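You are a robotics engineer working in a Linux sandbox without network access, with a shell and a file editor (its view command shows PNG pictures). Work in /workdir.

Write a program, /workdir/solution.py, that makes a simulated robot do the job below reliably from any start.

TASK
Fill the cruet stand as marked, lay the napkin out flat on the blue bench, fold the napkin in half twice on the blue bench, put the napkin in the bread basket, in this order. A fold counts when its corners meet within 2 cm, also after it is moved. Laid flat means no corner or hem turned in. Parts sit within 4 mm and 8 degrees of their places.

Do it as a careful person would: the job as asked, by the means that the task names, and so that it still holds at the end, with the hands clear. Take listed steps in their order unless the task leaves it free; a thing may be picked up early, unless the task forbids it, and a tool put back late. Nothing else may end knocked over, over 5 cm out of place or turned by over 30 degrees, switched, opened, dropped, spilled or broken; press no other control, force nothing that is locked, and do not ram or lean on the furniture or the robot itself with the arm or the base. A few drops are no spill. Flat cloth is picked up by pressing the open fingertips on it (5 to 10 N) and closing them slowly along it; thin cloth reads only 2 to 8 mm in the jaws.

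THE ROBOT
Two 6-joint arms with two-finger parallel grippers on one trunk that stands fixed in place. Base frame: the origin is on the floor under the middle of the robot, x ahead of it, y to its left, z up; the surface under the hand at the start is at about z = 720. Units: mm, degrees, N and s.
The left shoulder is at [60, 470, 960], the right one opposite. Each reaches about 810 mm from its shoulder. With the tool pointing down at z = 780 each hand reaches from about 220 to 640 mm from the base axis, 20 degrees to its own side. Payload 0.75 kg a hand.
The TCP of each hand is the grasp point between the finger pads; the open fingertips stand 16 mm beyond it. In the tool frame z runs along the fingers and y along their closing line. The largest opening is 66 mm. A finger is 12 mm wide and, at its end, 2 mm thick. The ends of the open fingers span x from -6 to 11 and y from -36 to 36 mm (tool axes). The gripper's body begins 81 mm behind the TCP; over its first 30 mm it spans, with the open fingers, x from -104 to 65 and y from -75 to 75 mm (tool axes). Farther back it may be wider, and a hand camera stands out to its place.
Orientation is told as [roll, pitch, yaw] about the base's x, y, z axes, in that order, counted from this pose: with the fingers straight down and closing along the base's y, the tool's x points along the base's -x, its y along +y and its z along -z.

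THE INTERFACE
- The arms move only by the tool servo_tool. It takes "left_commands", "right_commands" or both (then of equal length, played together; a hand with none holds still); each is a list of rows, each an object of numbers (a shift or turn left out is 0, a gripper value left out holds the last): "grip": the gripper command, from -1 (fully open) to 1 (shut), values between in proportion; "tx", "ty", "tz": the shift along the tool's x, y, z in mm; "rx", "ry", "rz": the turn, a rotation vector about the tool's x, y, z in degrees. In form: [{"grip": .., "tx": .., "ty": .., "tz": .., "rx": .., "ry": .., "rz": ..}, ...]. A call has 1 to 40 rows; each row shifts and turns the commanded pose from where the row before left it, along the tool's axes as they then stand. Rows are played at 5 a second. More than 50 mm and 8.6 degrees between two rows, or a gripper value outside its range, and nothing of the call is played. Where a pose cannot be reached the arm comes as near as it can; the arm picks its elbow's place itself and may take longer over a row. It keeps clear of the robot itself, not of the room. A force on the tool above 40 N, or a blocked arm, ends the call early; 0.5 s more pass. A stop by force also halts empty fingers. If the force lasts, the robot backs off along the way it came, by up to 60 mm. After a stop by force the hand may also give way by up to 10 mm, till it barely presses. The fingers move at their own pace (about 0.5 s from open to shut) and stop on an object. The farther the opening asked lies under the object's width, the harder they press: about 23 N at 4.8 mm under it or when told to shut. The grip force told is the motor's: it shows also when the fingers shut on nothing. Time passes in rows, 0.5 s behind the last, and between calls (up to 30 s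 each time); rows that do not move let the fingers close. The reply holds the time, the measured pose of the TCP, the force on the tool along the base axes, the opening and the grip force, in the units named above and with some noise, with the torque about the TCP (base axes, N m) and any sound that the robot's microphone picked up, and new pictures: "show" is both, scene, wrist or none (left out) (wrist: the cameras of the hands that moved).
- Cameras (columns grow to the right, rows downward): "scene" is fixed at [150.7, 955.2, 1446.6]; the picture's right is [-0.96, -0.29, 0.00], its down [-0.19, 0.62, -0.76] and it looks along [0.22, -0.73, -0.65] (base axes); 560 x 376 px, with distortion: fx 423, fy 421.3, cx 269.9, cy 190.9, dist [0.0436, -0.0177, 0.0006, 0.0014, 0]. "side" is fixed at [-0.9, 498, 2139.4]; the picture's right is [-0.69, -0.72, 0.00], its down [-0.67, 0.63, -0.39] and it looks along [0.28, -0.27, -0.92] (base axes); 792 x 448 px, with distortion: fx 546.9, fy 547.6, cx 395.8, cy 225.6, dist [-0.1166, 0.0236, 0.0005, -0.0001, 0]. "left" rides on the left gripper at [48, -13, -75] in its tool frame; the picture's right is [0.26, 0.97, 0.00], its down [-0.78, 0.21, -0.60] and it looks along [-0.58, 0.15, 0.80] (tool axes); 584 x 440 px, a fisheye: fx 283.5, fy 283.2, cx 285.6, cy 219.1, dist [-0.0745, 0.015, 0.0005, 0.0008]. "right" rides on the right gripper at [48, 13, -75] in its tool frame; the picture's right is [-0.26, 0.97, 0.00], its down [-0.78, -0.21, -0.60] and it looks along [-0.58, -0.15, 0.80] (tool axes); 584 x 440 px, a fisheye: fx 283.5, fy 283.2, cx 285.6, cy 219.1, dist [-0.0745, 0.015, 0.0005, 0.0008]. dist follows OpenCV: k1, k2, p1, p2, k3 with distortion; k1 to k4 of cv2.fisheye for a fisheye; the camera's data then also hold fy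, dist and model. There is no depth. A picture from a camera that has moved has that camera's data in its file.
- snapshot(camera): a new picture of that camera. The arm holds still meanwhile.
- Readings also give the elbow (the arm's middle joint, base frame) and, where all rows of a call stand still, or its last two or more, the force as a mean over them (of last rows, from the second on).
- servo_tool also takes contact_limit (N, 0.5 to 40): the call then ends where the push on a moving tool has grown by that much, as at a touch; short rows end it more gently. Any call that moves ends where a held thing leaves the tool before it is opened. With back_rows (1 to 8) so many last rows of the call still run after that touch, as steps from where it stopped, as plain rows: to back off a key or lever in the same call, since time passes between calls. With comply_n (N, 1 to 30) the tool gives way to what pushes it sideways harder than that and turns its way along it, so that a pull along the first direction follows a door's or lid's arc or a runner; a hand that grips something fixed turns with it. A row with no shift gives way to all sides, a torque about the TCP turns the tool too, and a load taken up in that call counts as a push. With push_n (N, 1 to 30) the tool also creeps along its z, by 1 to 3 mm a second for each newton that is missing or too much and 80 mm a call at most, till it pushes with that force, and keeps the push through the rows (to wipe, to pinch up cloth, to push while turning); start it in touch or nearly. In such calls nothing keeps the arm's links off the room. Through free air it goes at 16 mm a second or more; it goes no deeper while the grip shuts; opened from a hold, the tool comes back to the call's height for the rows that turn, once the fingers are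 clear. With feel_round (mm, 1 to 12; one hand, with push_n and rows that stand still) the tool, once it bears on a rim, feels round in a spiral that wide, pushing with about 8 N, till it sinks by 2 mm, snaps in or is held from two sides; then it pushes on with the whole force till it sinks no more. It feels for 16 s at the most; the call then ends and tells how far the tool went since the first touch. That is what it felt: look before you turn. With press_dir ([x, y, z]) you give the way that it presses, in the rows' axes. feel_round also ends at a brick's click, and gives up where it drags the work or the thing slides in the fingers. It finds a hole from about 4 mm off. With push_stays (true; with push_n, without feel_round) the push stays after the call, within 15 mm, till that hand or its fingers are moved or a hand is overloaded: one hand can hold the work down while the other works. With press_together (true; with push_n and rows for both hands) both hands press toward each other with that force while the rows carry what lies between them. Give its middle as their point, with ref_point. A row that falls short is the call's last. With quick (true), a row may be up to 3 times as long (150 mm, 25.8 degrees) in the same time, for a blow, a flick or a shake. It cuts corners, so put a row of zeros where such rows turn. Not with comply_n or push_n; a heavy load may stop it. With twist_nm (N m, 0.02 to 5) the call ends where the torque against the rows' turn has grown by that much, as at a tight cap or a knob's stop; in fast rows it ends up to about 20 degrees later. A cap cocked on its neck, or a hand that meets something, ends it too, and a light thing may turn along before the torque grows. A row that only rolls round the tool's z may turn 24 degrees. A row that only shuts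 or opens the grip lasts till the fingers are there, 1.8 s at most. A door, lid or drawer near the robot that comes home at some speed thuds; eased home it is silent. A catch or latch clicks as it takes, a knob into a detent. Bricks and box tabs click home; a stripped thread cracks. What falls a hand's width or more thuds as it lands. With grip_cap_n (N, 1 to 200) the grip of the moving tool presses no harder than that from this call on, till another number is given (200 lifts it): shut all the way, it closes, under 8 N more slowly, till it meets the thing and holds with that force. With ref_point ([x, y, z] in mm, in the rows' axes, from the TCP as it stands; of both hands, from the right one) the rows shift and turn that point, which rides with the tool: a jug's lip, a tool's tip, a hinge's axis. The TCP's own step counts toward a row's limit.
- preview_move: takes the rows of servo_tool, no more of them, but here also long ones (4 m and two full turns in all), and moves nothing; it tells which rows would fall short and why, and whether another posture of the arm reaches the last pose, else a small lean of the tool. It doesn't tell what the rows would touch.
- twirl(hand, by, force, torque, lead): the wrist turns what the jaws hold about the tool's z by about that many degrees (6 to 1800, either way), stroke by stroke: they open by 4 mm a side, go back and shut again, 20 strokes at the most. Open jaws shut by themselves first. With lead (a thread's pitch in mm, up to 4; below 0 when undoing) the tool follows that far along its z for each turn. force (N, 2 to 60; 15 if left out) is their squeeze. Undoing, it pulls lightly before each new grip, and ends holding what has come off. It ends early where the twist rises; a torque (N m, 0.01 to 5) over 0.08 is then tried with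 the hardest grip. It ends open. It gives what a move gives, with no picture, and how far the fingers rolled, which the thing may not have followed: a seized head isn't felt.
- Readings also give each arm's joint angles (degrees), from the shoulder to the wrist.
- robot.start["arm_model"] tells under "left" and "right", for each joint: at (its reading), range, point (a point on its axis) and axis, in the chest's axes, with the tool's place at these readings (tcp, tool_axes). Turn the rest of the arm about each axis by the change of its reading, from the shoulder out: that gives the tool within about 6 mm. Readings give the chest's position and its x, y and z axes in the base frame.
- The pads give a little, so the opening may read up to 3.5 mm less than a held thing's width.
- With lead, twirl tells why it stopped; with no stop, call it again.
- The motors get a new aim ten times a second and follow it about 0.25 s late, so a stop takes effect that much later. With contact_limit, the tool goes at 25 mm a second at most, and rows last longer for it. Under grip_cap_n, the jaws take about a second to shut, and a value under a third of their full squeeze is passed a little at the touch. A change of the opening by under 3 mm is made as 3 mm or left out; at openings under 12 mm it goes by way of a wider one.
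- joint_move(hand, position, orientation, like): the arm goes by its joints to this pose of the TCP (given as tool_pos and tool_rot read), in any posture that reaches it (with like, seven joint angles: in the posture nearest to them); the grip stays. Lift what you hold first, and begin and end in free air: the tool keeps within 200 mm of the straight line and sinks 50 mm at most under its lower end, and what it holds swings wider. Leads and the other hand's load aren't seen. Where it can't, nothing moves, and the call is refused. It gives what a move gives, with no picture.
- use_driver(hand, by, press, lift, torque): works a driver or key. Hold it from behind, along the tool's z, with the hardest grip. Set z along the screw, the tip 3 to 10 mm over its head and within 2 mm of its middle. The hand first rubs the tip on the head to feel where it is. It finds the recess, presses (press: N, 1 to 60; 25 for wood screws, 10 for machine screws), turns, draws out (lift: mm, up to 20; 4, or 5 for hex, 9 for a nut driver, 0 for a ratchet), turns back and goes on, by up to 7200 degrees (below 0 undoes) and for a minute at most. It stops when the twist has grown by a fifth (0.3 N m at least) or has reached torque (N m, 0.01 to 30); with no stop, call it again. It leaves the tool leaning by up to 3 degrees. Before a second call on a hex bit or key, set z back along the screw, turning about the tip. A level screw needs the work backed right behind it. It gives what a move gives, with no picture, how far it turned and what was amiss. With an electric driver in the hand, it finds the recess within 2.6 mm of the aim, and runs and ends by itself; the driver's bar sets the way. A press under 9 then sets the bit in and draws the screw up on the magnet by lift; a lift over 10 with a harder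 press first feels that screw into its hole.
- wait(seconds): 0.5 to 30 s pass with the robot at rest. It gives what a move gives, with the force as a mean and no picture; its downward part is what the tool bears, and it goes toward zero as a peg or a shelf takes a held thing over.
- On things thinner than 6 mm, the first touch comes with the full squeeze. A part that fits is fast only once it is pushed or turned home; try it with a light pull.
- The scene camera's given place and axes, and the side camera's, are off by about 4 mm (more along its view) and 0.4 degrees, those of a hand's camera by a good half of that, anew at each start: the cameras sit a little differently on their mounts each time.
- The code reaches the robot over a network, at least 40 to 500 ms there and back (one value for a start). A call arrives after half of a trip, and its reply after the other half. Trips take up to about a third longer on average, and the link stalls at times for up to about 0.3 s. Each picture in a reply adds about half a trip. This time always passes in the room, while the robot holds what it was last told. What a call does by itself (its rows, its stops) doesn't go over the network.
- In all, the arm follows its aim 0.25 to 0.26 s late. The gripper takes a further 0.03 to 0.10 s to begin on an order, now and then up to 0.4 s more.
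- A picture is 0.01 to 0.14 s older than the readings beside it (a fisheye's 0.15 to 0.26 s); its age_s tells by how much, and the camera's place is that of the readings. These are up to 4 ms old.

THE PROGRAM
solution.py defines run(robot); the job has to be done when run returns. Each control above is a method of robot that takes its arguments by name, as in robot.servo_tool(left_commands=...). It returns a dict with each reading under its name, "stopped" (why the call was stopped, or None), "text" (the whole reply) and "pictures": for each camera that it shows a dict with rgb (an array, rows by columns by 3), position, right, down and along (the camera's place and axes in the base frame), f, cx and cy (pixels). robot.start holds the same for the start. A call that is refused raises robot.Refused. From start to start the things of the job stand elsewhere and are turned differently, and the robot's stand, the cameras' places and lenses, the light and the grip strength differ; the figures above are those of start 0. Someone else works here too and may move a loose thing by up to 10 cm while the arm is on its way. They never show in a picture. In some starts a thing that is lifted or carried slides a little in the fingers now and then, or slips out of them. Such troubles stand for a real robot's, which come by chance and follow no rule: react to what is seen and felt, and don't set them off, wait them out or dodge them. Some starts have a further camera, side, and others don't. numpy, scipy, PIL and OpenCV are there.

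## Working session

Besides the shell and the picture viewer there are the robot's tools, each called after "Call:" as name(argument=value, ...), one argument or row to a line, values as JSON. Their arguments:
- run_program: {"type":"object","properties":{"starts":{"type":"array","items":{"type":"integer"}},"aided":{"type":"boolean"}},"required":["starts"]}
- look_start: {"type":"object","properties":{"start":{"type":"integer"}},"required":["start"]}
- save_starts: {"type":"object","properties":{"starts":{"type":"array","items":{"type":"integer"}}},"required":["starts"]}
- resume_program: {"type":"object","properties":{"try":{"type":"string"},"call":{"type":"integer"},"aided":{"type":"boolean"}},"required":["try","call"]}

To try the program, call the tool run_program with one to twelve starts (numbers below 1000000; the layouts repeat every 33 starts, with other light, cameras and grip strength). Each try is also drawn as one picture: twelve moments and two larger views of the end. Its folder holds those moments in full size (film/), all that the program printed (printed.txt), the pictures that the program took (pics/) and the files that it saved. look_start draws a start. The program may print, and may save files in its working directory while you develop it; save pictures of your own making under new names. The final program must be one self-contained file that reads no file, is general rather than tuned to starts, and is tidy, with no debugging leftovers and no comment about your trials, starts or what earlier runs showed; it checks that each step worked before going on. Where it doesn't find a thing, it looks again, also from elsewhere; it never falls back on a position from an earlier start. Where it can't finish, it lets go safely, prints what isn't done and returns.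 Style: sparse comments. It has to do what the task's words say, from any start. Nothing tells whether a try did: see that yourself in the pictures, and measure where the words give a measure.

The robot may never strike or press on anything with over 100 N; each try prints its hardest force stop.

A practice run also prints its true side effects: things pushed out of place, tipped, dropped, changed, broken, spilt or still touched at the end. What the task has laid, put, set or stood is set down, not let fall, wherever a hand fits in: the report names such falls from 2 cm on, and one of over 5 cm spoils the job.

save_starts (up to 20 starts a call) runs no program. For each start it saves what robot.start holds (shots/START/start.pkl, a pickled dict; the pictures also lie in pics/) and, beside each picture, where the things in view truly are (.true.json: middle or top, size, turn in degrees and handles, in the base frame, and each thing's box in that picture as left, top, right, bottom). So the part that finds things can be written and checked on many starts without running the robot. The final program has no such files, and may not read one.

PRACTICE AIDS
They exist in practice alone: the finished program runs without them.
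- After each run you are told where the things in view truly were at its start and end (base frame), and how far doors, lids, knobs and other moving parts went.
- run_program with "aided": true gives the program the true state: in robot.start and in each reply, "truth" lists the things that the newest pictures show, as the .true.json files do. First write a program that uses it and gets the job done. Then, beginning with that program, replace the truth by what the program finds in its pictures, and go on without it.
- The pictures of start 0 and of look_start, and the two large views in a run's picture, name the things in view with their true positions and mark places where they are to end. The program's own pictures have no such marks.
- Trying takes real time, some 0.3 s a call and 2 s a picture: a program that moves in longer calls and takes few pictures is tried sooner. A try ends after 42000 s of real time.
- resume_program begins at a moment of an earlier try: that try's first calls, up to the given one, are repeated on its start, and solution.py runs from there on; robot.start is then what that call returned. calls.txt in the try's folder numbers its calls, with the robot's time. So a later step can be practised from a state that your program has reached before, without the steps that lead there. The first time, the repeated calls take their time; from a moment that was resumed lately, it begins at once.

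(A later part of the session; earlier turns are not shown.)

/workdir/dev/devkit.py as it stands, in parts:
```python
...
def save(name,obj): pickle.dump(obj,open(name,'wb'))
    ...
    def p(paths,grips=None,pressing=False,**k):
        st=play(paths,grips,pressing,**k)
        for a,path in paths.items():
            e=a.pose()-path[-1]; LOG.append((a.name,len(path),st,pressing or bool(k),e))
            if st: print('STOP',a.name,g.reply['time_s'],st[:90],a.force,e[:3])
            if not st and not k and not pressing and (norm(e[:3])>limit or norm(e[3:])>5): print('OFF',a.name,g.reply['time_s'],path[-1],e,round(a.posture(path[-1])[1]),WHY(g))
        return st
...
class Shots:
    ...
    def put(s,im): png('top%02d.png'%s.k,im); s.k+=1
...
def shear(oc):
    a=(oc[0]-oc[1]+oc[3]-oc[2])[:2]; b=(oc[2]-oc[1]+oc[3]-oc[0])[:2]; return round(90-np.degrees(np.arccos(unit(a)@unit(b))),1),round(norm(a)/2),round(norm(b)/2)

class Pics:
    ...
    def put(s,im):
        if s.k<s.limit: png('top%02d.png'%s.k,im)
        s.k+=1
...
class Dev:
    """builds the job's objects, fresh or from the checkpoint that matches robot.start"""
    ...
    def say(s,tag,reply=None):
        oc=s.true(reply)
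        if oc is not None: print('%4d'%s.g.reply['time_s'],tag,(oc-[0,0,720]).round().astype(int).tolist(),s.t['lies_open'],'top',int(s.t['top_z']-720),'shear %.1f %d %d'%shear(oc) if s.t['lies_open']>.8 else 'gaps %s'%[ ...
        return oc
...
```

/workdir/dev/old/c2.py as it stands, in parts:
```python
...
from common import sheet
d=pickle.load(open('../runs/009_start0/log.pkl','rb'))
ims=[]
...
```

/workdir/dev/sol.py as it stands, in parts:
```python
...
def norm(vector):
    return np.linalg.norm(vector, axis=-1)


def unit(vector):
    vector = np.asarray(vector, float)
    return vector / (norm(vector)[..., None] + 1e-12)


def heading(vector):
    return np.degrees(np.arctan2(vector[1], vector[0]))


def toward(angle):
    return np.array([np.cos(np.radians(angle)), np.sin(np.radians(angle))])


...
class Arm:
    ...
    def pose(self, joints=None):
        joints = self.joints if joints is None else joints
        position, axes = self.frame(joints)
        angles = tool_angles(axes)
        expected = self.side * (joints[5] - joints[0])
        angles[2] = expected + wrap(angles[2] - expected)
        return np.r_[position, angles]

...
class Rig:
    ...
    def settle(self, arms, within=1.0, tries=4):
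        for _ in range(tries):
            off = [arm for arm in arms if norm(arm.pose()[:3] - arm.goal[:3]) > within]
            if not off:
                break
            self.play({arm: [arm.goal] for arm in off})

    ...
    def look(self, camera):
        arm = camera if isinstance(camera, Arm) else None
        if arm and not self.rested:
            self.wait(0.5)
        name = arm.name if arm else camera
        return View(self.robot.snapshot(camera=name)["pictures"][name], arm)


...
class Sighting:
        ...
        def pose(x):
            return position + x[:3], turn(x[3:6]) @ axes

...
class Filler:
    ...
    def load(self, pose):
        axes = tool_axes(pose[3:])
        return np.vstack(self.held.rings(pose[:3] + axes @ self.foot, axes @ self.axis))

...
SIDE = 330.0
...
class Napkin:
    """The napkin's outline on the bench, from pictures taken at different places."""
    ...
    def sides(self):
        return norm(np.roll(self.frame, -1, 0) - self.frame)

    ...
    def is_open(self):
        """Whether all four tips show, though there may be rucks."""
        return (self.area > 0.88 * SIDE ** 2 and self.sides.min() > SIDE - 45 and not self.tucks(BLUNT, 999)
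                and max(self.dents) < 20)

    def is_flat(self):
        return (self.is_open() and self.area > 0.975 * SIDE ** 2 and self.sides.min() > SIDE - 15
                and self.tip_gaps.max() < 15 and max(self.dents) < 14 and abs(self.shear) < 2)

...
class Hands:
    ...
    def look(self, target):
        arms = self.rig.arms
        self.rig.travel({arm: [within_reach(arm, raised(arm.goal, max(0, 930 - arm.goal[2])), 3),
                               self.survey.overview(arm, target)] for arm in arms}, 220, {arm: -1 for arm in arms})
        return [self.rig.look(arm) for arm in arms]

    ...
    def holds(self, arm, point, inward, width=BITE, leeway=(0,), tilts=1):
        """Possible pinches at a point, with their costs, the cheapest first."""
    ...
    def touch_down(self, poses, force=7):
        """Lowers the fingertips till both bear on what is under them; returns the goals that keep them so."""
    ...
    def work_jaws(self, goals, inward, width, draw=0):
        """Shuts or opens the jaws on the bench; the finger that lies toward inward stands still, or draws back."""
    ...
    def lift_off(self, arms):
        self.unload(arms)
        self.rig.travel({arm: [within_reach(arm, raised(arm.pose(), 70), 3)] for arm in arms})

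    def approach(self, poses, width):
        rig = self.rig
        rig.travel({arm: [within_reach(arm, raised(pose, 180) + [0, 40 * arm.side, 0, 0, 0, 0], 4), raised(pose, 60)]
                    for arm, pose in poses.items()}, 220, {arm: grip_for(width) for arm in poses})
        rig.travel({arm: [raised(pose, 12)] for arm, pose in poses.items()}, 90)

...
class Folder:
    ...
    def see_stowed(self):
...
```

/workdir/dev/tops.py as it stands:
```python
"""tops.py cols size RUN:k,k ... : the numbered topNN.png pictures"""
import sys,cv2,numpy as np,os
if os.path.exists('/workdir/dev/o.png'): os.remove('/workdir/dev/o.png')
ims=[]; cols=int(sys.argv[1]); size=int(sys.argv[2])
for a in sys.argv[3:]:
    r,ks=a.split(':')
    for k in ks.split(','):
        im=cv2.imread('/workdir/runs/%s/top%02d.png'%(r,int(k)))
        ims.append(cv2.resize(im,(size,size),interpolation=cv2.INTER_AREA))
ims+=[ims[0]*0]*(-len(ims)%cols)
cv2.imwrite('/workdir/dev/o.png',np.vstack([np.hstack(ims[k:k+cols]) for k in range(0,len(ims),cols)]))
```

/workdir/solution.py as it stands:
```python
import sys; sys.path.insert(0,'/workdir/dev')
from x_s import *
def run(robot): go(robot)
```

```bash
cd /workdir/dev; ls ../runs/*/look*.pkl | sed 's|/look.*||' | uniq -c | awk '{printf "%s:%s ",$2,$1}' | sed 's|../runs/||g'; echo; cat > g16.py <<'E'
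from devkit import *
import sys
out=[]
for f in sorted(glob.glob('/workdir/runs/09[03]_*/look*.pkl')+glob.glob('/workdir/runs/102_*/look*.pkl')):
    d=pickle.load(open(f,'rb'))
    if d['oc'] is None or not d.get('t') or d['t']['lies_open']<0.9: continue
    r=d['room']; r.__dict__.setdefault('lying',{})
    N=Napkin(d['views'],r)
    if not N.is_open(): continue
    oc=d['oc']; idx=[np.argmin(norm(oc[:,:2]-c)) for c in N.frame]; o=oc[idx]
    off=np.median(o[:,:2]-N.frame,0)
    rec=[(p[:2]-off-c)@t[1] for p,c,t in zip(o,N.frame,N.tips)]
    print(f[14:25],f[-6:-4],'F' if N.is_flat() else ' ','%.3f'%(N.area/SIDE**2),' | '.join('%d z%2d r%3d g%2d b%2d'%(i,p[2]-720,e,g,t[2]) for i,p,e,g,t in zip(idx,o,rec,N.tip_gaps,N.tips)),'sh %.1f %.1f'%(N.shear,shear(oc)[0]),int(N.sides.min()),int(max(N.dents)))
    out.append(f)
save('open_looks.pkl',out)
E
python3 g16.py
```

```text
056_start0:9 056_start1:9 056_start12:9 056_start5:9 057_start3:30 057_start6:11 057_start8:26 058_start8:2 060_start8:2 062_start8:2 068_start8:3 069_start8:2 070_start8:2 071_start8:2 072_start8:2 073_start8:2 074_start8:1 075_start8:2 076_start8:3 077_start8:1 078_start8:1 079_start8:1 080_start8:3 081_start8:2 082_start8:2 083_start8:4 084_start8:3 085_start8:2 086_start8:3 087_start8:2 088_start3:7 090_start10:30 090_start11:44 090_start14:41 090_start17:11 091_start10:2 092_start17:7 093_start19:24 093_start22:24 093_start27:24 094_start27:1 095_start27:3 096_start27:2 097_start27:2 098_start27:2 099_start27:2 102_start24:31 102_start25:31 102_start28:31 102_start29:32 102_start31:31 102_start32:31 103_start31:1 104_start31:2 105_start31:2 106_start31:3 107_start31:4 108_start31:2 109_start31:2 110_start31:2 111_start31:2 112_start31:2 113_start31:2 114_start31:1 115_start31:1 116_start31:3 117_start31:3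 
090_start11 03   0.974 0 z 1 r -4 g 6 b13 | 1 z 1 r  3 g10 b12 | 2 z 1 r -4 g 1 b17 | 3 z 1 r  0 g 4 b12 sh -0.9 -0.7 319 8
090_start11 04 F 0.983 0 z 1 r -1 g 1 b 8 | 1 z 1 r  4 g11 b14 | 2 z 1 r -6 g 0 b14 | 3 z 1 r  2 g 1 b12 sh -0.9 -0.5 322 7
090_start11 05 F 0.987 0 z 1 r -3 g 6 b13 | 1 z 1 r  1 g10 b14 | 2 z 1 r -6 g 0 b16 | 3 z 1 r  1 g 4 b10 sh -0.8 -0.7 324 7
090_start11 06 F 0.990 0 z 1 r -1 g 1 b 7 | 1 z 1 r  3 g12 b14 | 2 z 1 r -8 g 0 b16 | 3 z 1 r  2 g 0 b10 sh -0.8 -0.7 323 8
090_start11 07   0.977 0 z 1 r  2 g10 b22 | 1 z 1 r  3 g 8 b12 | 2 z 1 r  0 g 3 b16 | 3 z 3 r  4 g 6 b16 sh 0.4 -0.5 314 7
090_start11 09 F 0.982 0 z 1 r  0 g10 b22 | 1 z 1 r  2 g 8 b14 | 2 z 1 r  0 g 1 b15 | 3 z 3 r  4 g 7 b12 sh 0.6 -1.2 320 7
090_start11 10 F 0.995 0 z 1 r  1 g 3 b13 | 1 z 1 r  3 g10 b12 | 2 z 1 r -2 g 1 b14 | 3 z 3 r  5 g 4 b14 sh 0.4 -1.2 323 8
090_start11 11 F 0.996 0 z 1 r  0 g 8 b16 | 1 z 1 r  0 g 8 b14 | 2 z 1 r -2 g 1 b16 | 3 z 3 r  5 g 6 b10 sh 0.4 -1.5 325 6
090_start11 26   0.971 2 z 3 r -1 g 0 b11 | 3 z 8 r 18 g13 b27 | 0 z 1 r -1 g 5 b21 | 1 z 1 r 11 g13 b24 sh 0.3 -3.7 317 9
090_start11 33 F 0.988 2 z 4 r  0 g 2 b14 | 3 z10 r 14 g12 b26 | 0 z 1 r  0 g 6 b16 | 1 z 1 r 15 g 9 b28 sh -0.1 -3.0 319 7
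090_start11 35   0.968 2 z 2 r  1 g 0 b14 | 3 z 7 r 14 g12 b24 | 0 z 1 r -3 g 8 b27 | 1 z 5 r  2 g 5 b14 sh 0.7 -2.6 308 8
090_start11 36   0.966 2 z 3 r  1 g 4 b19 | 3 z 8 r 12 g12 b21 | 0 z 1 r -8 g 5 b18 | 1 z 4 r  0 g 2 b13 sh 1.7 -4.3 312 8
090_start11 37   0.972 2 z 3 r  3 g 0 b12 | 3 z 8 r 14 g14 b23 | 0 z 1 r -9 g 4 b19 | 1 z 4 r -1 g 0 b13 sh 1.8 -4.1 311 9
090_start11 38 F 0.978 2 z 3 r  1 g 4 b14 | 3 z 8 r 10 g12 b23 | 0 z 1 r -8 g 4 b20 | 1 z 6 r  2 g 1 b13 sh 1.4 -3.6 315 8
090_start11 39   0.988 2 z 3 r  2 g 1 b13 | 3 z 8 r 15 g16 b23 | 0 z 1 r -9 g 4 b21 | 1 z 6 r  0 g 1 b13 sh 1.1 -3.3 314 10
090_start11 40 F 0.989 2 z 4 r  0 g 1 b13 | 3 z 8 r 11 g11 b23 | 0 z 1 r -5 g 4 b20 | 1 z 1 r  4 g 6 b14 sh 0.9 -2.7 321 6
090_start11 41 F 0.984 2 z 4 r  1 g 2 b14 | 3 z 8 r  9 g10 b24 | 0 z 1 r -6 g 5 b19 | 1 z 1 r  2 g 4 b15 sh 0.8 -2.7 319 7
090_start11 42 F 0.991 2 z 4 r  0 g 0 b12 | 3 z 8 r 10 g11 b23 | 0 z 1 r -5 g 5 b18 | 1 z 1 r  2 g 4 b15 sh 0.9 -2.7 323 7
090_start11 43 F 0.989 2 z 4 r  0 g 3 b13 | 3 z 8 r 10 g10 b22 | 0 z 1 r -6 g 4 b19 | 1 z 1 r  0 g 4 b10 sh 0.9 -2.6 320 7
090_start11 44 F 0.986 2 z 3 r  1 g 4 b12 | 3 z10 r  6 g 8 b20 | 0 z 1 r -6 g 4 b19 | 1 z 2 r  2 g 4 b11 sh 0.5 -1.9 317 7
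090_start11 45 F 0.995 2 z 3 r  1 g 0 b13 | 3 z 9 r 12 g12 b19 | 0 z 1 r -7 g 3 b17 | 1 z 2 r  0 g 1 b13 sh 0.4 -2.2 316 9
090_start11 46 F 0.990 2 z 3 r  0 g 3 b18 | 3 z10 r  8 g 9 b20 | 0 z 1 r -8 g 3 b18 | 1 z 1 r  2 g 4 b10 sh 0.7 -2.2 318 7
090_start11 47 F 0.998 2 z 3 r  1 g 0 b13 | 3 z 9 r 12 g13 b19 | 0 z 1 r -7 g 3 b19 | 1 z 2 r  0 g 0 b11 sh 0.6 -2.2 316 10
090_start14 07 F 0.995 2 z 1 r  3 g 2 b13 | 3 z 1 r 11 g 5 b28 | 0 z 6 r  2 g 5 b12 | 1 z 5 r  0 g 2 b10 sh 0.5 -1.3 322 6
090_start14 08 F 1.012 2 z 1 r  1 g 3 b15 | 3 z 1 r  7 g 5 b28 | 0 z 6 r  1 g 3 b11 | 1 z 4 r  4 g 6 b14 sh 0.7 -1.8 328 7
090_start14 09 F 1.011 2 z 1 r  0 g 3 b19 | 3 z 1 r  4 g 3 b20 | 0 z 1 r  1 g 8 b16 | 1 z 7 r  3 g 5 b14 sh 0.6 -2.1 330 6
090_start14 14   0.971 0 z 2 r  2 g 7 b11 | 1 z15 r 12 g12 b21 | 2 z 1 r  1 g 8 b14 | 3 z 1 r  7 g 4 b13 sh -0.7 -0.5 313 10
090_start14 15 F 0.994 0 z 3 r  1 g 6 b12 | 1 z15 r 14 g13 b18 | 2 z 1 r  1 g 8 b14 | 3 z 1 r  4 g 3 b11 sh -0.6 -1.0 327 12
090_start14 16 F 0.998 0 z 2 r  0 g 4 b12 | 1 z15 r 15 g14 b21 | 2 z 1 r  0 g 7 b14 | 3 z 1 r  5 g 4 b13 sh -0.5 -1.5 327 12
090_start14 17 F 0.997 0 z 2 r  1 g 4 b11 | 1 z15 r 14 g12 b17 | 2 z 1 r  1 g 8 b17 | 3 z 1 r  5 g 3 b11 sh -0.6 -1.5 326 11
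090_start14 18   0.988 0 z 1 r 21 g16 b21 | 1 z15 r 12 g14 b20 | 2 z 2 r  5 g 6 b14 | 3 z 1 r  7 g 3 b14 sh -0.4 2.3 323 13
090_start14 19 F 0.995 0 z 3 r  3 g13 b12 | 1 z15 r 13 g13 b20 | 2 z 3 r  3 g 5 b14 | 3 z 1 r  6 g 2 b13 sh -0.3 -1.2 328 12
090_start14 20 F 1.005 0 z 1 r  0 g 8 b12 | 1 z16 r 15 g14 b20 | 2 z 3 r  0 g 5 b16 | 3 z 1 r  5 g 3 b14 sh -0.3 -1.9 329 13
090_start14 21 F 1.001 0 z 1 r  1 g 9 b12 | 1 z16 r 15 g13 b19 | 2 z 2 r  1 g 6 b16 | 3 z 1 r  4 g 3 b13 sh -0.1 -2.0 327 12
090_start14 22   0.949 0 z 1 r  4 g 9 b28 | 1 z15 r 12 g13 b19 | 2 z 2 r  3 g 6 b13 | 3 z 1 r 16 g11 b14 sh 0.9 0.8 292 12
090_start14 23   0.980 0 z 3 r  2 g11 b12 | 1 z 1 r 15 g18 b26 | 2 z 1 r  2 g 1 b14 | 3 z 1 r  9 g 6 b15 sh 1.3 -4.2 319 13
090_start14 24 F 0.993 0 z 2 r  1 g 6 b16 | 1 z 5 r 14 g13 b21 | 2 z 1 r  0 g 4 b16 | 3 z 1 r  9 g 9 b16 sh 1.4 -4.8 318 8
090_start14 25   0.994 0 z 2 r  2 g 6 b13 | 1 z 1 r 16 g15 b20 | 2 z 1 r  0 g 3 b17 | 3 z 1 r  9 g10 b14 sh 1.2 -5.5 325 10
090_start14 26 F 0.996 0 z 2 r  1 g 6 b13 | 1 z 3 r 14 g14 b23 | 2 z 1 r  0 g 3 b16 | 3 z 1 r  8 g 8 b14 sh 1.6 -5.1 327 10
090_start14 27   1.003 0 z 2 r  2 g 7 b14 | 1 z 1 r 15 g15 b24 | 2 z 1 r  0 g 3 b16 | 3 z 1 r  7 g 8 b12 sh 1.1 -4.9 328 10
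090_start14 29 F 1.003 3 z 1 r  3 g 6 b16 | 0 z 2 r  0 g 1 b10 | 1 z 1 r 13 g11 b27 | 2 z 5 r  0 g 1 b13 sh -1.4 -4.1 329 8
090_start14 30 F 0.995 3 z 1 r  4 g 3 b15 | 0 z 2 r  2 g 2 b12 | 1 z 1 r 12 g13 b26 | 2 z 4 r  2 g 5 b15 sh -0.1 -1.9 324 9
090_start14 31 F 0.997 3 z 1 r  5 g 3 b16 | 0 z 2 r  0 g 2 b12 | 1 z 5 r 13 g12 b23 | 2 z 1 r  0 g 4 b14 sh -0.5 -3.3 325 8
090_start14 32 F 1.001 3 z 1 r  3 g 0 b14 | 0 z 2 r  0 g 1 b 9 | 1 z 4 r 14 g11 b23 | 2 z 1 r  0 g 4 b13 sh -0.4 -3.1 327 7
090_start14 33 F 1.008 3 z 1 r  4 g 4 b19 | 0 z 2 r  0 g 1 b10 | 1 z 5 r 13 g11 b22 | 2 z 1 r  0 g 4 b14 sh -0.4 -3.3 327 7
090_start14 34 F 1.008 3 z 1 r  3 g 0 b13 | 0 z 2 r  0 g 2 b10 | 1 z 5 r 15 g12 b23 | 2 z 1 r  0 g 3 b13 sh -0.3 -3.4 328 7
090_start14 35   0.993 3 z 1 r 10 g 7 b17 | 0 z 2 r  7 g 2 b10 | 1 z 5 r 12 g14 b23 | 2 z 1 r 11 g16 b24 sh -1.2 -0.5 320 12
090_start14 36 F 1.004 3 z 1 r  8 g 6 b16 | 0 z 2 r  2 g 2 b10 | 1 z 6 r 12 g11 b21 | 2 z 2 r  2 g 7 b10 sh -1.1 -2.6 327 7
090_start14 37 F 1.014 3 z 1 r  6 g 6 b16 | 0 z 2 r  3 g 2 b10 | 1 z 5 r 13 g12 b21 | 2 z 4 r  3 g 3 b16 sh -1.0 -3.2 329 7
090_start14 38 F 1.013 3 z 1 r  6 g 6 b17 | 0 z 3 r  1 g 1 b10 | 1 z 6 r 12 g12 b24 | 2 z 4 r  1 g 6 b10 sh -0.9 -2.9 328 8
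090_start14 40   1.010 3 z 1 r  7 g 5 b16 | 0 z 3 r  3 g 3 b10 | 1 z 5 r 16 g18 b26 | 2 z 6 r  3 g 5 b14 sh -0.5 -3.9 326 13
093_start19 03   0.968 0 z 7 r  5 g 8 b12 | 1 z 3 r  2 g 5 b17 | 2 z 1 r  7 g10 b14 | 3 z 1 r  0 g 0 b12 sh 3.3 -0.3 315 8
093_start19 04   0.976 0 z 7 r  4 g 8 b12 | 1 z 3 r  2 g 4 b14 | 2 z 1 r  9 g10 b17 | 3 z 1 r  0 g 1 b14 sh 3.5 -0.3 321 8
093_start19 05   0.991 0 z 6 r  4 g 7 b11 | 1 z 2 r  1 g 3 b15 | 2 z 1 r  6 g 9 b14 | 3 z 1 r  0 g 0 b12 sh 2.5 -0.1 325 6
093_start19 06   0.991 0 z 6 r  3 g 7 b11 | 1 z 3 r  1 g 4 b14 | 2 z 1 r  8 g 9 b14 | 3 z 1 r  0 g 1 b12 sh 2.5 0.4 326 8
093_start19 07 F 0.981 0 z 9 r  7 g 6 b19 | 1 z 2 r  0 g 5 b15 | 2 z 1 r  2 g 5 b11 | 3 z 3 r  0 g 1 b14 sh 0.5 1.6 322 4
093_start19 23 F 0.994 3 z 7 r  5 g 9 b13 | 0 z 1 r  2 g 5 b14 | 1 z 7 r  4 g 0 b12 | 2 z 1 r  6 g 5 b27 sh -1.6 0.9 315 8
093_start22 04   1.007 3 z 8 r  2 g 0 b12 | 0 z 1 r  4 g 7 b12 | 1 z15 r  7 g 2 b13 | 2 z 3 r  2 g 4 b13 sh -2.4 -3.1 324 4
093_start22 05   1.010 3 z 8 r  1 g 1 b13 | 0 z 1 r  4 g 6 b13 | 1 z15 r  4 g 0 b16 | 2 z 3 r  0 g 4 b13 sh -2.3 -2.6 330 4
093_start22 06   1.011 3 z 7 r  2 g 1 b12 | 0 z 1 r  3 g 6 b12 | 1 z15 r  4 g 1 b17 | 2 z 3 r  0 g 3 b14 sh -2.5 -3.1 329 4
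093_start22 07   1.013 3 z 8 r  2 g 0 b12 | 0 z 1 r  3 g 6 b12 | 1 z15 r  5 g 1 b17 | 2 z 3 r  0 g 3 b14 sh -2.0 -2.7 332 3
093_start22 08 F 1.007 3 z 7 r  1 g 0 b14 | 0 z 6 r  3 g 0 b12 | 1 z12 r  1 g 0 b14 | 2 z 3 r  0 g 2 b13 sh -1.8 -2.4 325 5
093_start27 09   0.960 3 z11 r  3 g 3 b17 | 0 z 1 r  1 g 7 b16 | 1 z 2 r  3 g 6 b14 | 2 z 1 r  4 g 8 b13 sh -1.5 1.5 302 7
093_start27 10   0.963 3 z11 r  3 g 4 b18 | 0 z 1 r  2 g 6 b14 | 1 z 1 r  4 g 6 b13 | 2 z 1 r  4 g 8 b13 sh -1.8 1.4 306 7
093_start27 11 F 0.999 3 z11 r  3 g 4 b17 | 0 z 1 r  2 g 8 b19 | 1 z 2 r  3 g 4 b18 | 2 z 1 r  2 g 5 b13 sh -0.7 -0.1 327 5
102_start24 06   0.967 2 z 1 r  3 g 7 b12 | 3 z 3 r  7 g 7 b12 | 0 z14 r 14 g 8 b19 | 1 z22 r 13 g11 b24 sh 3.1 -1.0 314 8
102_start24 07   0.989 2 z 1 r  4 g 6 b12 | 3 z 3 r  6 g 5 b12 | 0 z12 r 10 g 5 b17 | 1 z22 r 11 g12 b26 sh 2.5 -1.7 324 8
102_start24 18 F 1.011 0 z 1 r  3 g 2 b16 | 3 z 1 r  1 g 2 b16 | 2 z 2 r  5 g 6 b20 | 1 z 1 r  6 g 5 b25 sh 0.3 -0.0 328 4
102_start24 34   0.993 0 z10 r 10 g12 b13 | 1 z 1 r 18 g20 b22 | 2 z 6 r  7 g 6 b16 | 3 z 2 r  5 g 0 b10 sh 2.4 -3.7 328 15
102_start24 35   1.002 0 z10 r 11 g12 b14 | 1 z 1 r 16 g20 b25 | 2 z 7 r  7 g 6 b17 | 3 z 2 r  5 g 1 b12 sh 2.3 -3.0 329 15
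102_start25 03   0.970 0 z 1 r  1 g 7 b12 | 1 z 2 r  3 g 8 b13 | 2 z 1 r -2 g 1 b13 | 3 z 1 r  6 g 4 b19 sh -0.6 1.8 303 7
102_start25 04 F 1.007 0 z 1 r  0 g 2 b10 | 1 z 2 r  4 g 6 b14 | 2 z 1 r -2 g 0 b13 | 3 z 1 r  2 g 3 b16 sh -1.0 0.5 326 4
102_start25 06 F 1.007 0 z 1 r  0 g 4 b12 | 1 z 2 r  6 g 6 b14 | 2 z 1 r  0 g 1 b14 | 3 z 1 r  2 g 5 b17 sh -0.9 0.0 327 5
102_start25 37 F 1.009 3 z11 r  8 g 4 b16 | 0 z 1 r  1 g 7 b16 | 1 z 5 r  5 g 6 b14 | 2 z 1 r  4 g 5 b14 sh -0.7 -1.7 329 6
102_start28 15   0.982 2 z 1 r  2 g 4 b16 | 3 z 1 r 42 g22 b25 | 0 z 7 r  2 g 4 b11 | 1 z 7 r  7 g 5 b14 sh 1.5 -7.5 322 16
102_start28 16   0.984 2 z 1 r  4 g 5 b17 | 3 z 1 r 40 g21 b24 | 0 z 7 r  1 g 3 b12 | 1 z 7 r  4 g 4 b10 sh 1.7 -7.3 324 16
102_start28 26   0.978 2 z 7 r  9 g 4 b16 | 1 z 1 r  6 g11 b25 | 0 z 1 r  9 g 2 b14 | 3 z13 r 12 g 2 b13 sh -0.5 2.6 312 7
102_start28 27   0.975 2 z 7 r  8 g 6 b17 | 1 z 1 r  7 g12 b26 | 0 z 1 r 12 g 1 b12 | 3 z13 r  9 g 1 b14 sh -0.2 2.6 309 7
102_start28 28   0.992 2 z 6 r  6 g 3 b16 | 1 z 1 r  6 g11 b26 | 0 z 1 r  8 g 1 b14 | 3 z13 r 12 g 2 b13 sh -0.2 1.7 314 7
102_start28 29   0.979 2 z 6 r  6 g 4 b16 | 1 z 1 r  7 g11 b28 | 0 z 1 r 12 g 0 b10 | 3 z13 r  9 g 1 b14 sh 0.0 2.1 309 7
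102_start29 05   0.933 3 z 1 r 18 g15 b24 | 2 z 3 r  2 g 4 b14 | 1 z17 r 10 g 0 b16 | 0 z11 r  8 g11 b11 sh 2.6 -4.6 304 11
102_start29 06   0.942 3 z 1 r 18 g14 b22 | 2 z 3 r  0 g 6 b14 | 1 z 4 r 10 g 5 b10 | 0 z11 r 11 g12 b14 sh 2.6 -4.1 312 10
102_start29 07   0.982 3 z 1 r 25 g16 b26 | 2 z 3 r  4 g 6 b12 | 1 z 6 r  8 g 0 b 9 | 0 z12 r  4 g 8 b13 sh 2.0 -3.6 322 11
102_start29 08   0.983 3 z 1 r 28 g16 b28 | 2 z 3 r  4 g 5 b14 | 1 z 6 r  8 g 0 b12 | 0 z12 r  4 g 8 b14 sh 2.2 -3.9 322 11
102_start29 12 F 0.979 2 z 1 r  4 g 4 b19 | 3 z11 r 17 g 8 b13 | 0 z 1 r  6 g 9 b17 | 1 z 1 r  1 g 4 b12 sh 0.4 -0.5 322 9
102_start29 42   0.940 2 z11 r  0 g 4 b14 | 3 z10 r  2 g 5 b27 | 0 z 6 r  8 g 4 b13 | 1 z 1 r  2 g 5 b14 sh -0.9 1.1 305 6
102_start29 43   0.974 2 z 9 r  2 g 3 b14 | 3 z11 r  2 g 0 b14 | 0 z 5 r  6 g 5 b12 | 1 z 1 r  2 g 5 b13 sh -0.8 0.7 321 4
102_start29 44   0.967 2 z 9 r  0 g 3 b12 | 3 z11 r  1 g 0 b13 | 0 z 4 r  6 g 5 b19 | 1 z 1 r  2 g 4 b13 sh -0.9 0.8 317 8
102_start29 45 F 0.979 2 z 5 r  5 g 4 b14 | 3 z12 r -1 g 1 b12 | 0 z 4 r  5 g 5 b10 | 1 z 2 r  1 g 0 b12 sh -0.0 0.4 320 4
102_start31 06 F 0.994 3 z 1 r  2 g 2 b14 | 0 z 1 r  2 g 5 b15 | 1 z 1 r  2 g 8 b14 | 2 z 1 r  6 g11 b12 sh 0.8 1.5 323 10
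102_start31 41   0.972 1 z10 r  5 g 6 b21 | 0 z 4 r  3 g 2 b12 | 3 z23 r 12 g 7 b13 | 2 z 5 r  3 g 7 b16 sh -2.7 -5.6 324 6
102_start31 42   0.963 1 z10 r  6 g 6 b21 | 0 z 3 r  4 g 5 b13 | 3 z24 r 11 g 4 b12 | 2 z 5 r  4 g 6 b16 sh -3.2 -6.2 320 7
102_start31 43   0.983 1 z10 r  7 g 7 b20 | 0 z 3 r  3 g 3 b13 | 3 z23 r 10 g 5 b10 | 2 z 6 r  3 g 6 b16 sh -2.4 -5.2 320 6
102_start31 44   0.975 1 z10 r  8 g 7 b23 | 0 z 4 r  3 g 4 b14 | 3 z24 r 10 g 5 b13 | 2 z 6 r  3 g 6 b16 sh -2.8 -5.9 323 7
102_start31 45 F 1.003 1 z 2 r  5 g 6 b13 | 0 z 1 r  2 g 2 b12 | 3 z22 r  5 g 3 b12 | 2 z 6 r  3 g 4 b14 sh -1.6 -2.5 327 7
102_start32 03   0.987 0 z 6 r  2 g16 b24 | 1 z 1 r  8 g 8 b18 | 2 z 1 r  6 g 6 b19 | 3 z 1 r  7 g 7 b15 sh -0.7 -2.1 318 11
102_start32 04 F 0.987 0 z 7 r  2 g 8 b10 | 1 z 1 r  9 g 8 b19 | 2 z 1 r  6 g 6 b21 | 3 z 1 r  6 g 7 b15 sh -0.6 -2.5 318 10
102_start32 44   0.963 2 z 1 r  8 g 4 b13 | 3 z 4 r  7 g 5 b15 | 0 z 7 r  4 g14 b26 | 1 z 4 r  4 g 4 b13 sh 1.8 -4.7 318 9
102_start32 45   0.960 2 z 1 r  8 g 3 b12 | 3 z 4 r  6 g 5 b17 | 0 z 5 r  2 g 5 b13 | 1 z 4 r  3 g 4 b13 sh 1.9 -4.9 317 5
102_start32 46   0.962 2 z 1 r  6 g 2 b12 | 3 z 4 r  9 g 6 b17 | 0 z 5 r  1 g 3 b12 | 1 z 3 r  1 g 4 b13 sh 1.6 -5.2 314 7
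102_start32 47   0.966 2 z 1 r  8 g 9 b16 | 3 z 4 r  9 g 6 b18 | 0 z 4 r  6 g 7 b12 | 1 z 4 r 10 g11 b13 sh 0.9 -4.2 309 8
```

```bash
cd /workdir/dev
cat > x_d.py <<'E'
from x_w import *
def go(robot,W=32,by=13):
    D=Dev(robot); g,S,H,K,J=D.g,D.S,D.H,D.K,D.J; arm=g.right; room=D.room
    N=K.see_stowed(); a,b,_,_=N.upright; out=heading(a-b)+90
    p=a+32*unit(b-a)-(6+W/2)*toward(out)
    hold=H.holds(arm,p,out,W)[0][1]; print(hold.yaw,hold.pitch,p)
    H.approach({arm:hold.pose(p,12)},W); g.settle([arm],1,4)
    goals=H.touch_down({arm:hold.pose(p,7)},8); D.say('down'); D.put(g.look(arm).rgb[100:400,140:440].copy())
    H.work_jaws(goals,{arm:toward(out)},W-by); D.say('drawn'); print(arm.width); D.put(g.look(arm).rgb[100:400,140:440].copy())
    H.lift_off([arm]); K.see_stowed()
E
sed -i 's/x_s/x_d/' ../solution.py
```

```text
(no output)
```

Call:
resume_program(
  try="116_start31",
  call=601,
  aided=true,
)

```text
start 31: the program ran to its end; ended at 1077 s after 28 calls; force stops 0; side effects: cs basket was pushed out of place; picture: runs/118_start31/film.png
truly, at the start (base frame, mm): cruet stand middle [310.0, 374.0, 798.0], turned -89.0 degrees; oil flask middle [409.0, 557.0, 783.0], turned 15.0 degrees; vinegar flask middle [569.0, 307.0, 783.0], turned 162.0 degrees; salt shaker middle [537.0, 422.0, 752.0], turned -39.0 degrees; pepper shaker middle [459.0, 442.0, 752.0], turned 22.0 degrees; toothpick pot middle [347.0, 222.0, 753.0], turned 168.0 degrees; napkin middle [341.0, 54.0, 742.0], its own corners [[297.0, 46.0, 728.0], [354.0, -44.0, 722.0], [322.0, 43.0, 776.0], [311.0, 186.0, 721.0]], 19% lying open; blue bench top [440.0, 60.0, 720.0], turned -90.0 degrees; bread basket top [355.0, -260.0, 726.0], turned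 -90.0 degrees; bread basket middle [355.0, -260.0, 735.0], turned -90.0 degrees
truly, at the end (base frame, mm): cruet stand middle [309.0, 375.0, 798.0], turned -89.0 degrees; oil flask middle [334.0, 419.0, 791.0], turned -30.0 degrees; vinegar flask middle [337.0, 332.0, 791.0], turned -126.0 degrees; salt shaker middle [270.0, 430.0, 760.0], turned -83.0 degrees; pepper shaker middle [273.0, 319.0, 760.0], turned 42.0 degrees; toothpick pot middle [271.0, 375.0, 761.0], turned -117.0 degrees; napkin middle [385.0, -373.0, 730.0], its own corners [[457.0, -285.0, 737.0], [454.0, -286.0, 730.0], [448.0, -286.0, 729.0], [453.0, -298.0, 741.0]], 25% lying open; blue bench top [440.0, 60.0, 720.0], turned -90.0 degrees; bread basket top [387.0, -369.0, 726.0], turned -89.0 degrees; bread basket middle [387.0, -369.0, 735.0], turned -89.0 degrees
1043 pic0 stowed [[464, -294, 9], [462, -294, 8], [455, -292, 9], [459, -307, 11]] 0.25 top 33 gaps [2, 9, 7, 14, 13, 15]
   seen 0.257 [166. 172. 164. 169.]  [2. 3. 4. 3.] [2. 2.] [12, 13, 16, 12] 
3.0502853393554723 0 [ 425.1 -318.2]
1058 down [[464, -294, 8], [462, -294, 7], [455, -292, 6], [458, -307, 13]] 0.26 top 33 gaps [2, 9, 7, 15, 14, 16]
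1062 drawn [[454, -294, 29], [462, -293, 11], [458, -293, 7], [449, -309, 31]] 0.25 top 33 gaps [19, 22, 5, 15, 28, 30]
17.7
1073 pic3 stowed [[465, -287, 17], [462, -288, 10], [456, -288, 9], [461, -300, 21]] 0.25 top 33 gaps [7, 12, 6, 14, 16, 17]
   seen 0.254 [167. 167. 164. 168.]  [3. 2. 1. 4.] [3. 3.] [13, 14, 12, 10]
```

```bash
cd /workdir/dev; python3 tops.py 3 480 118_start31:1,2,3
```

```text
(no output)
```

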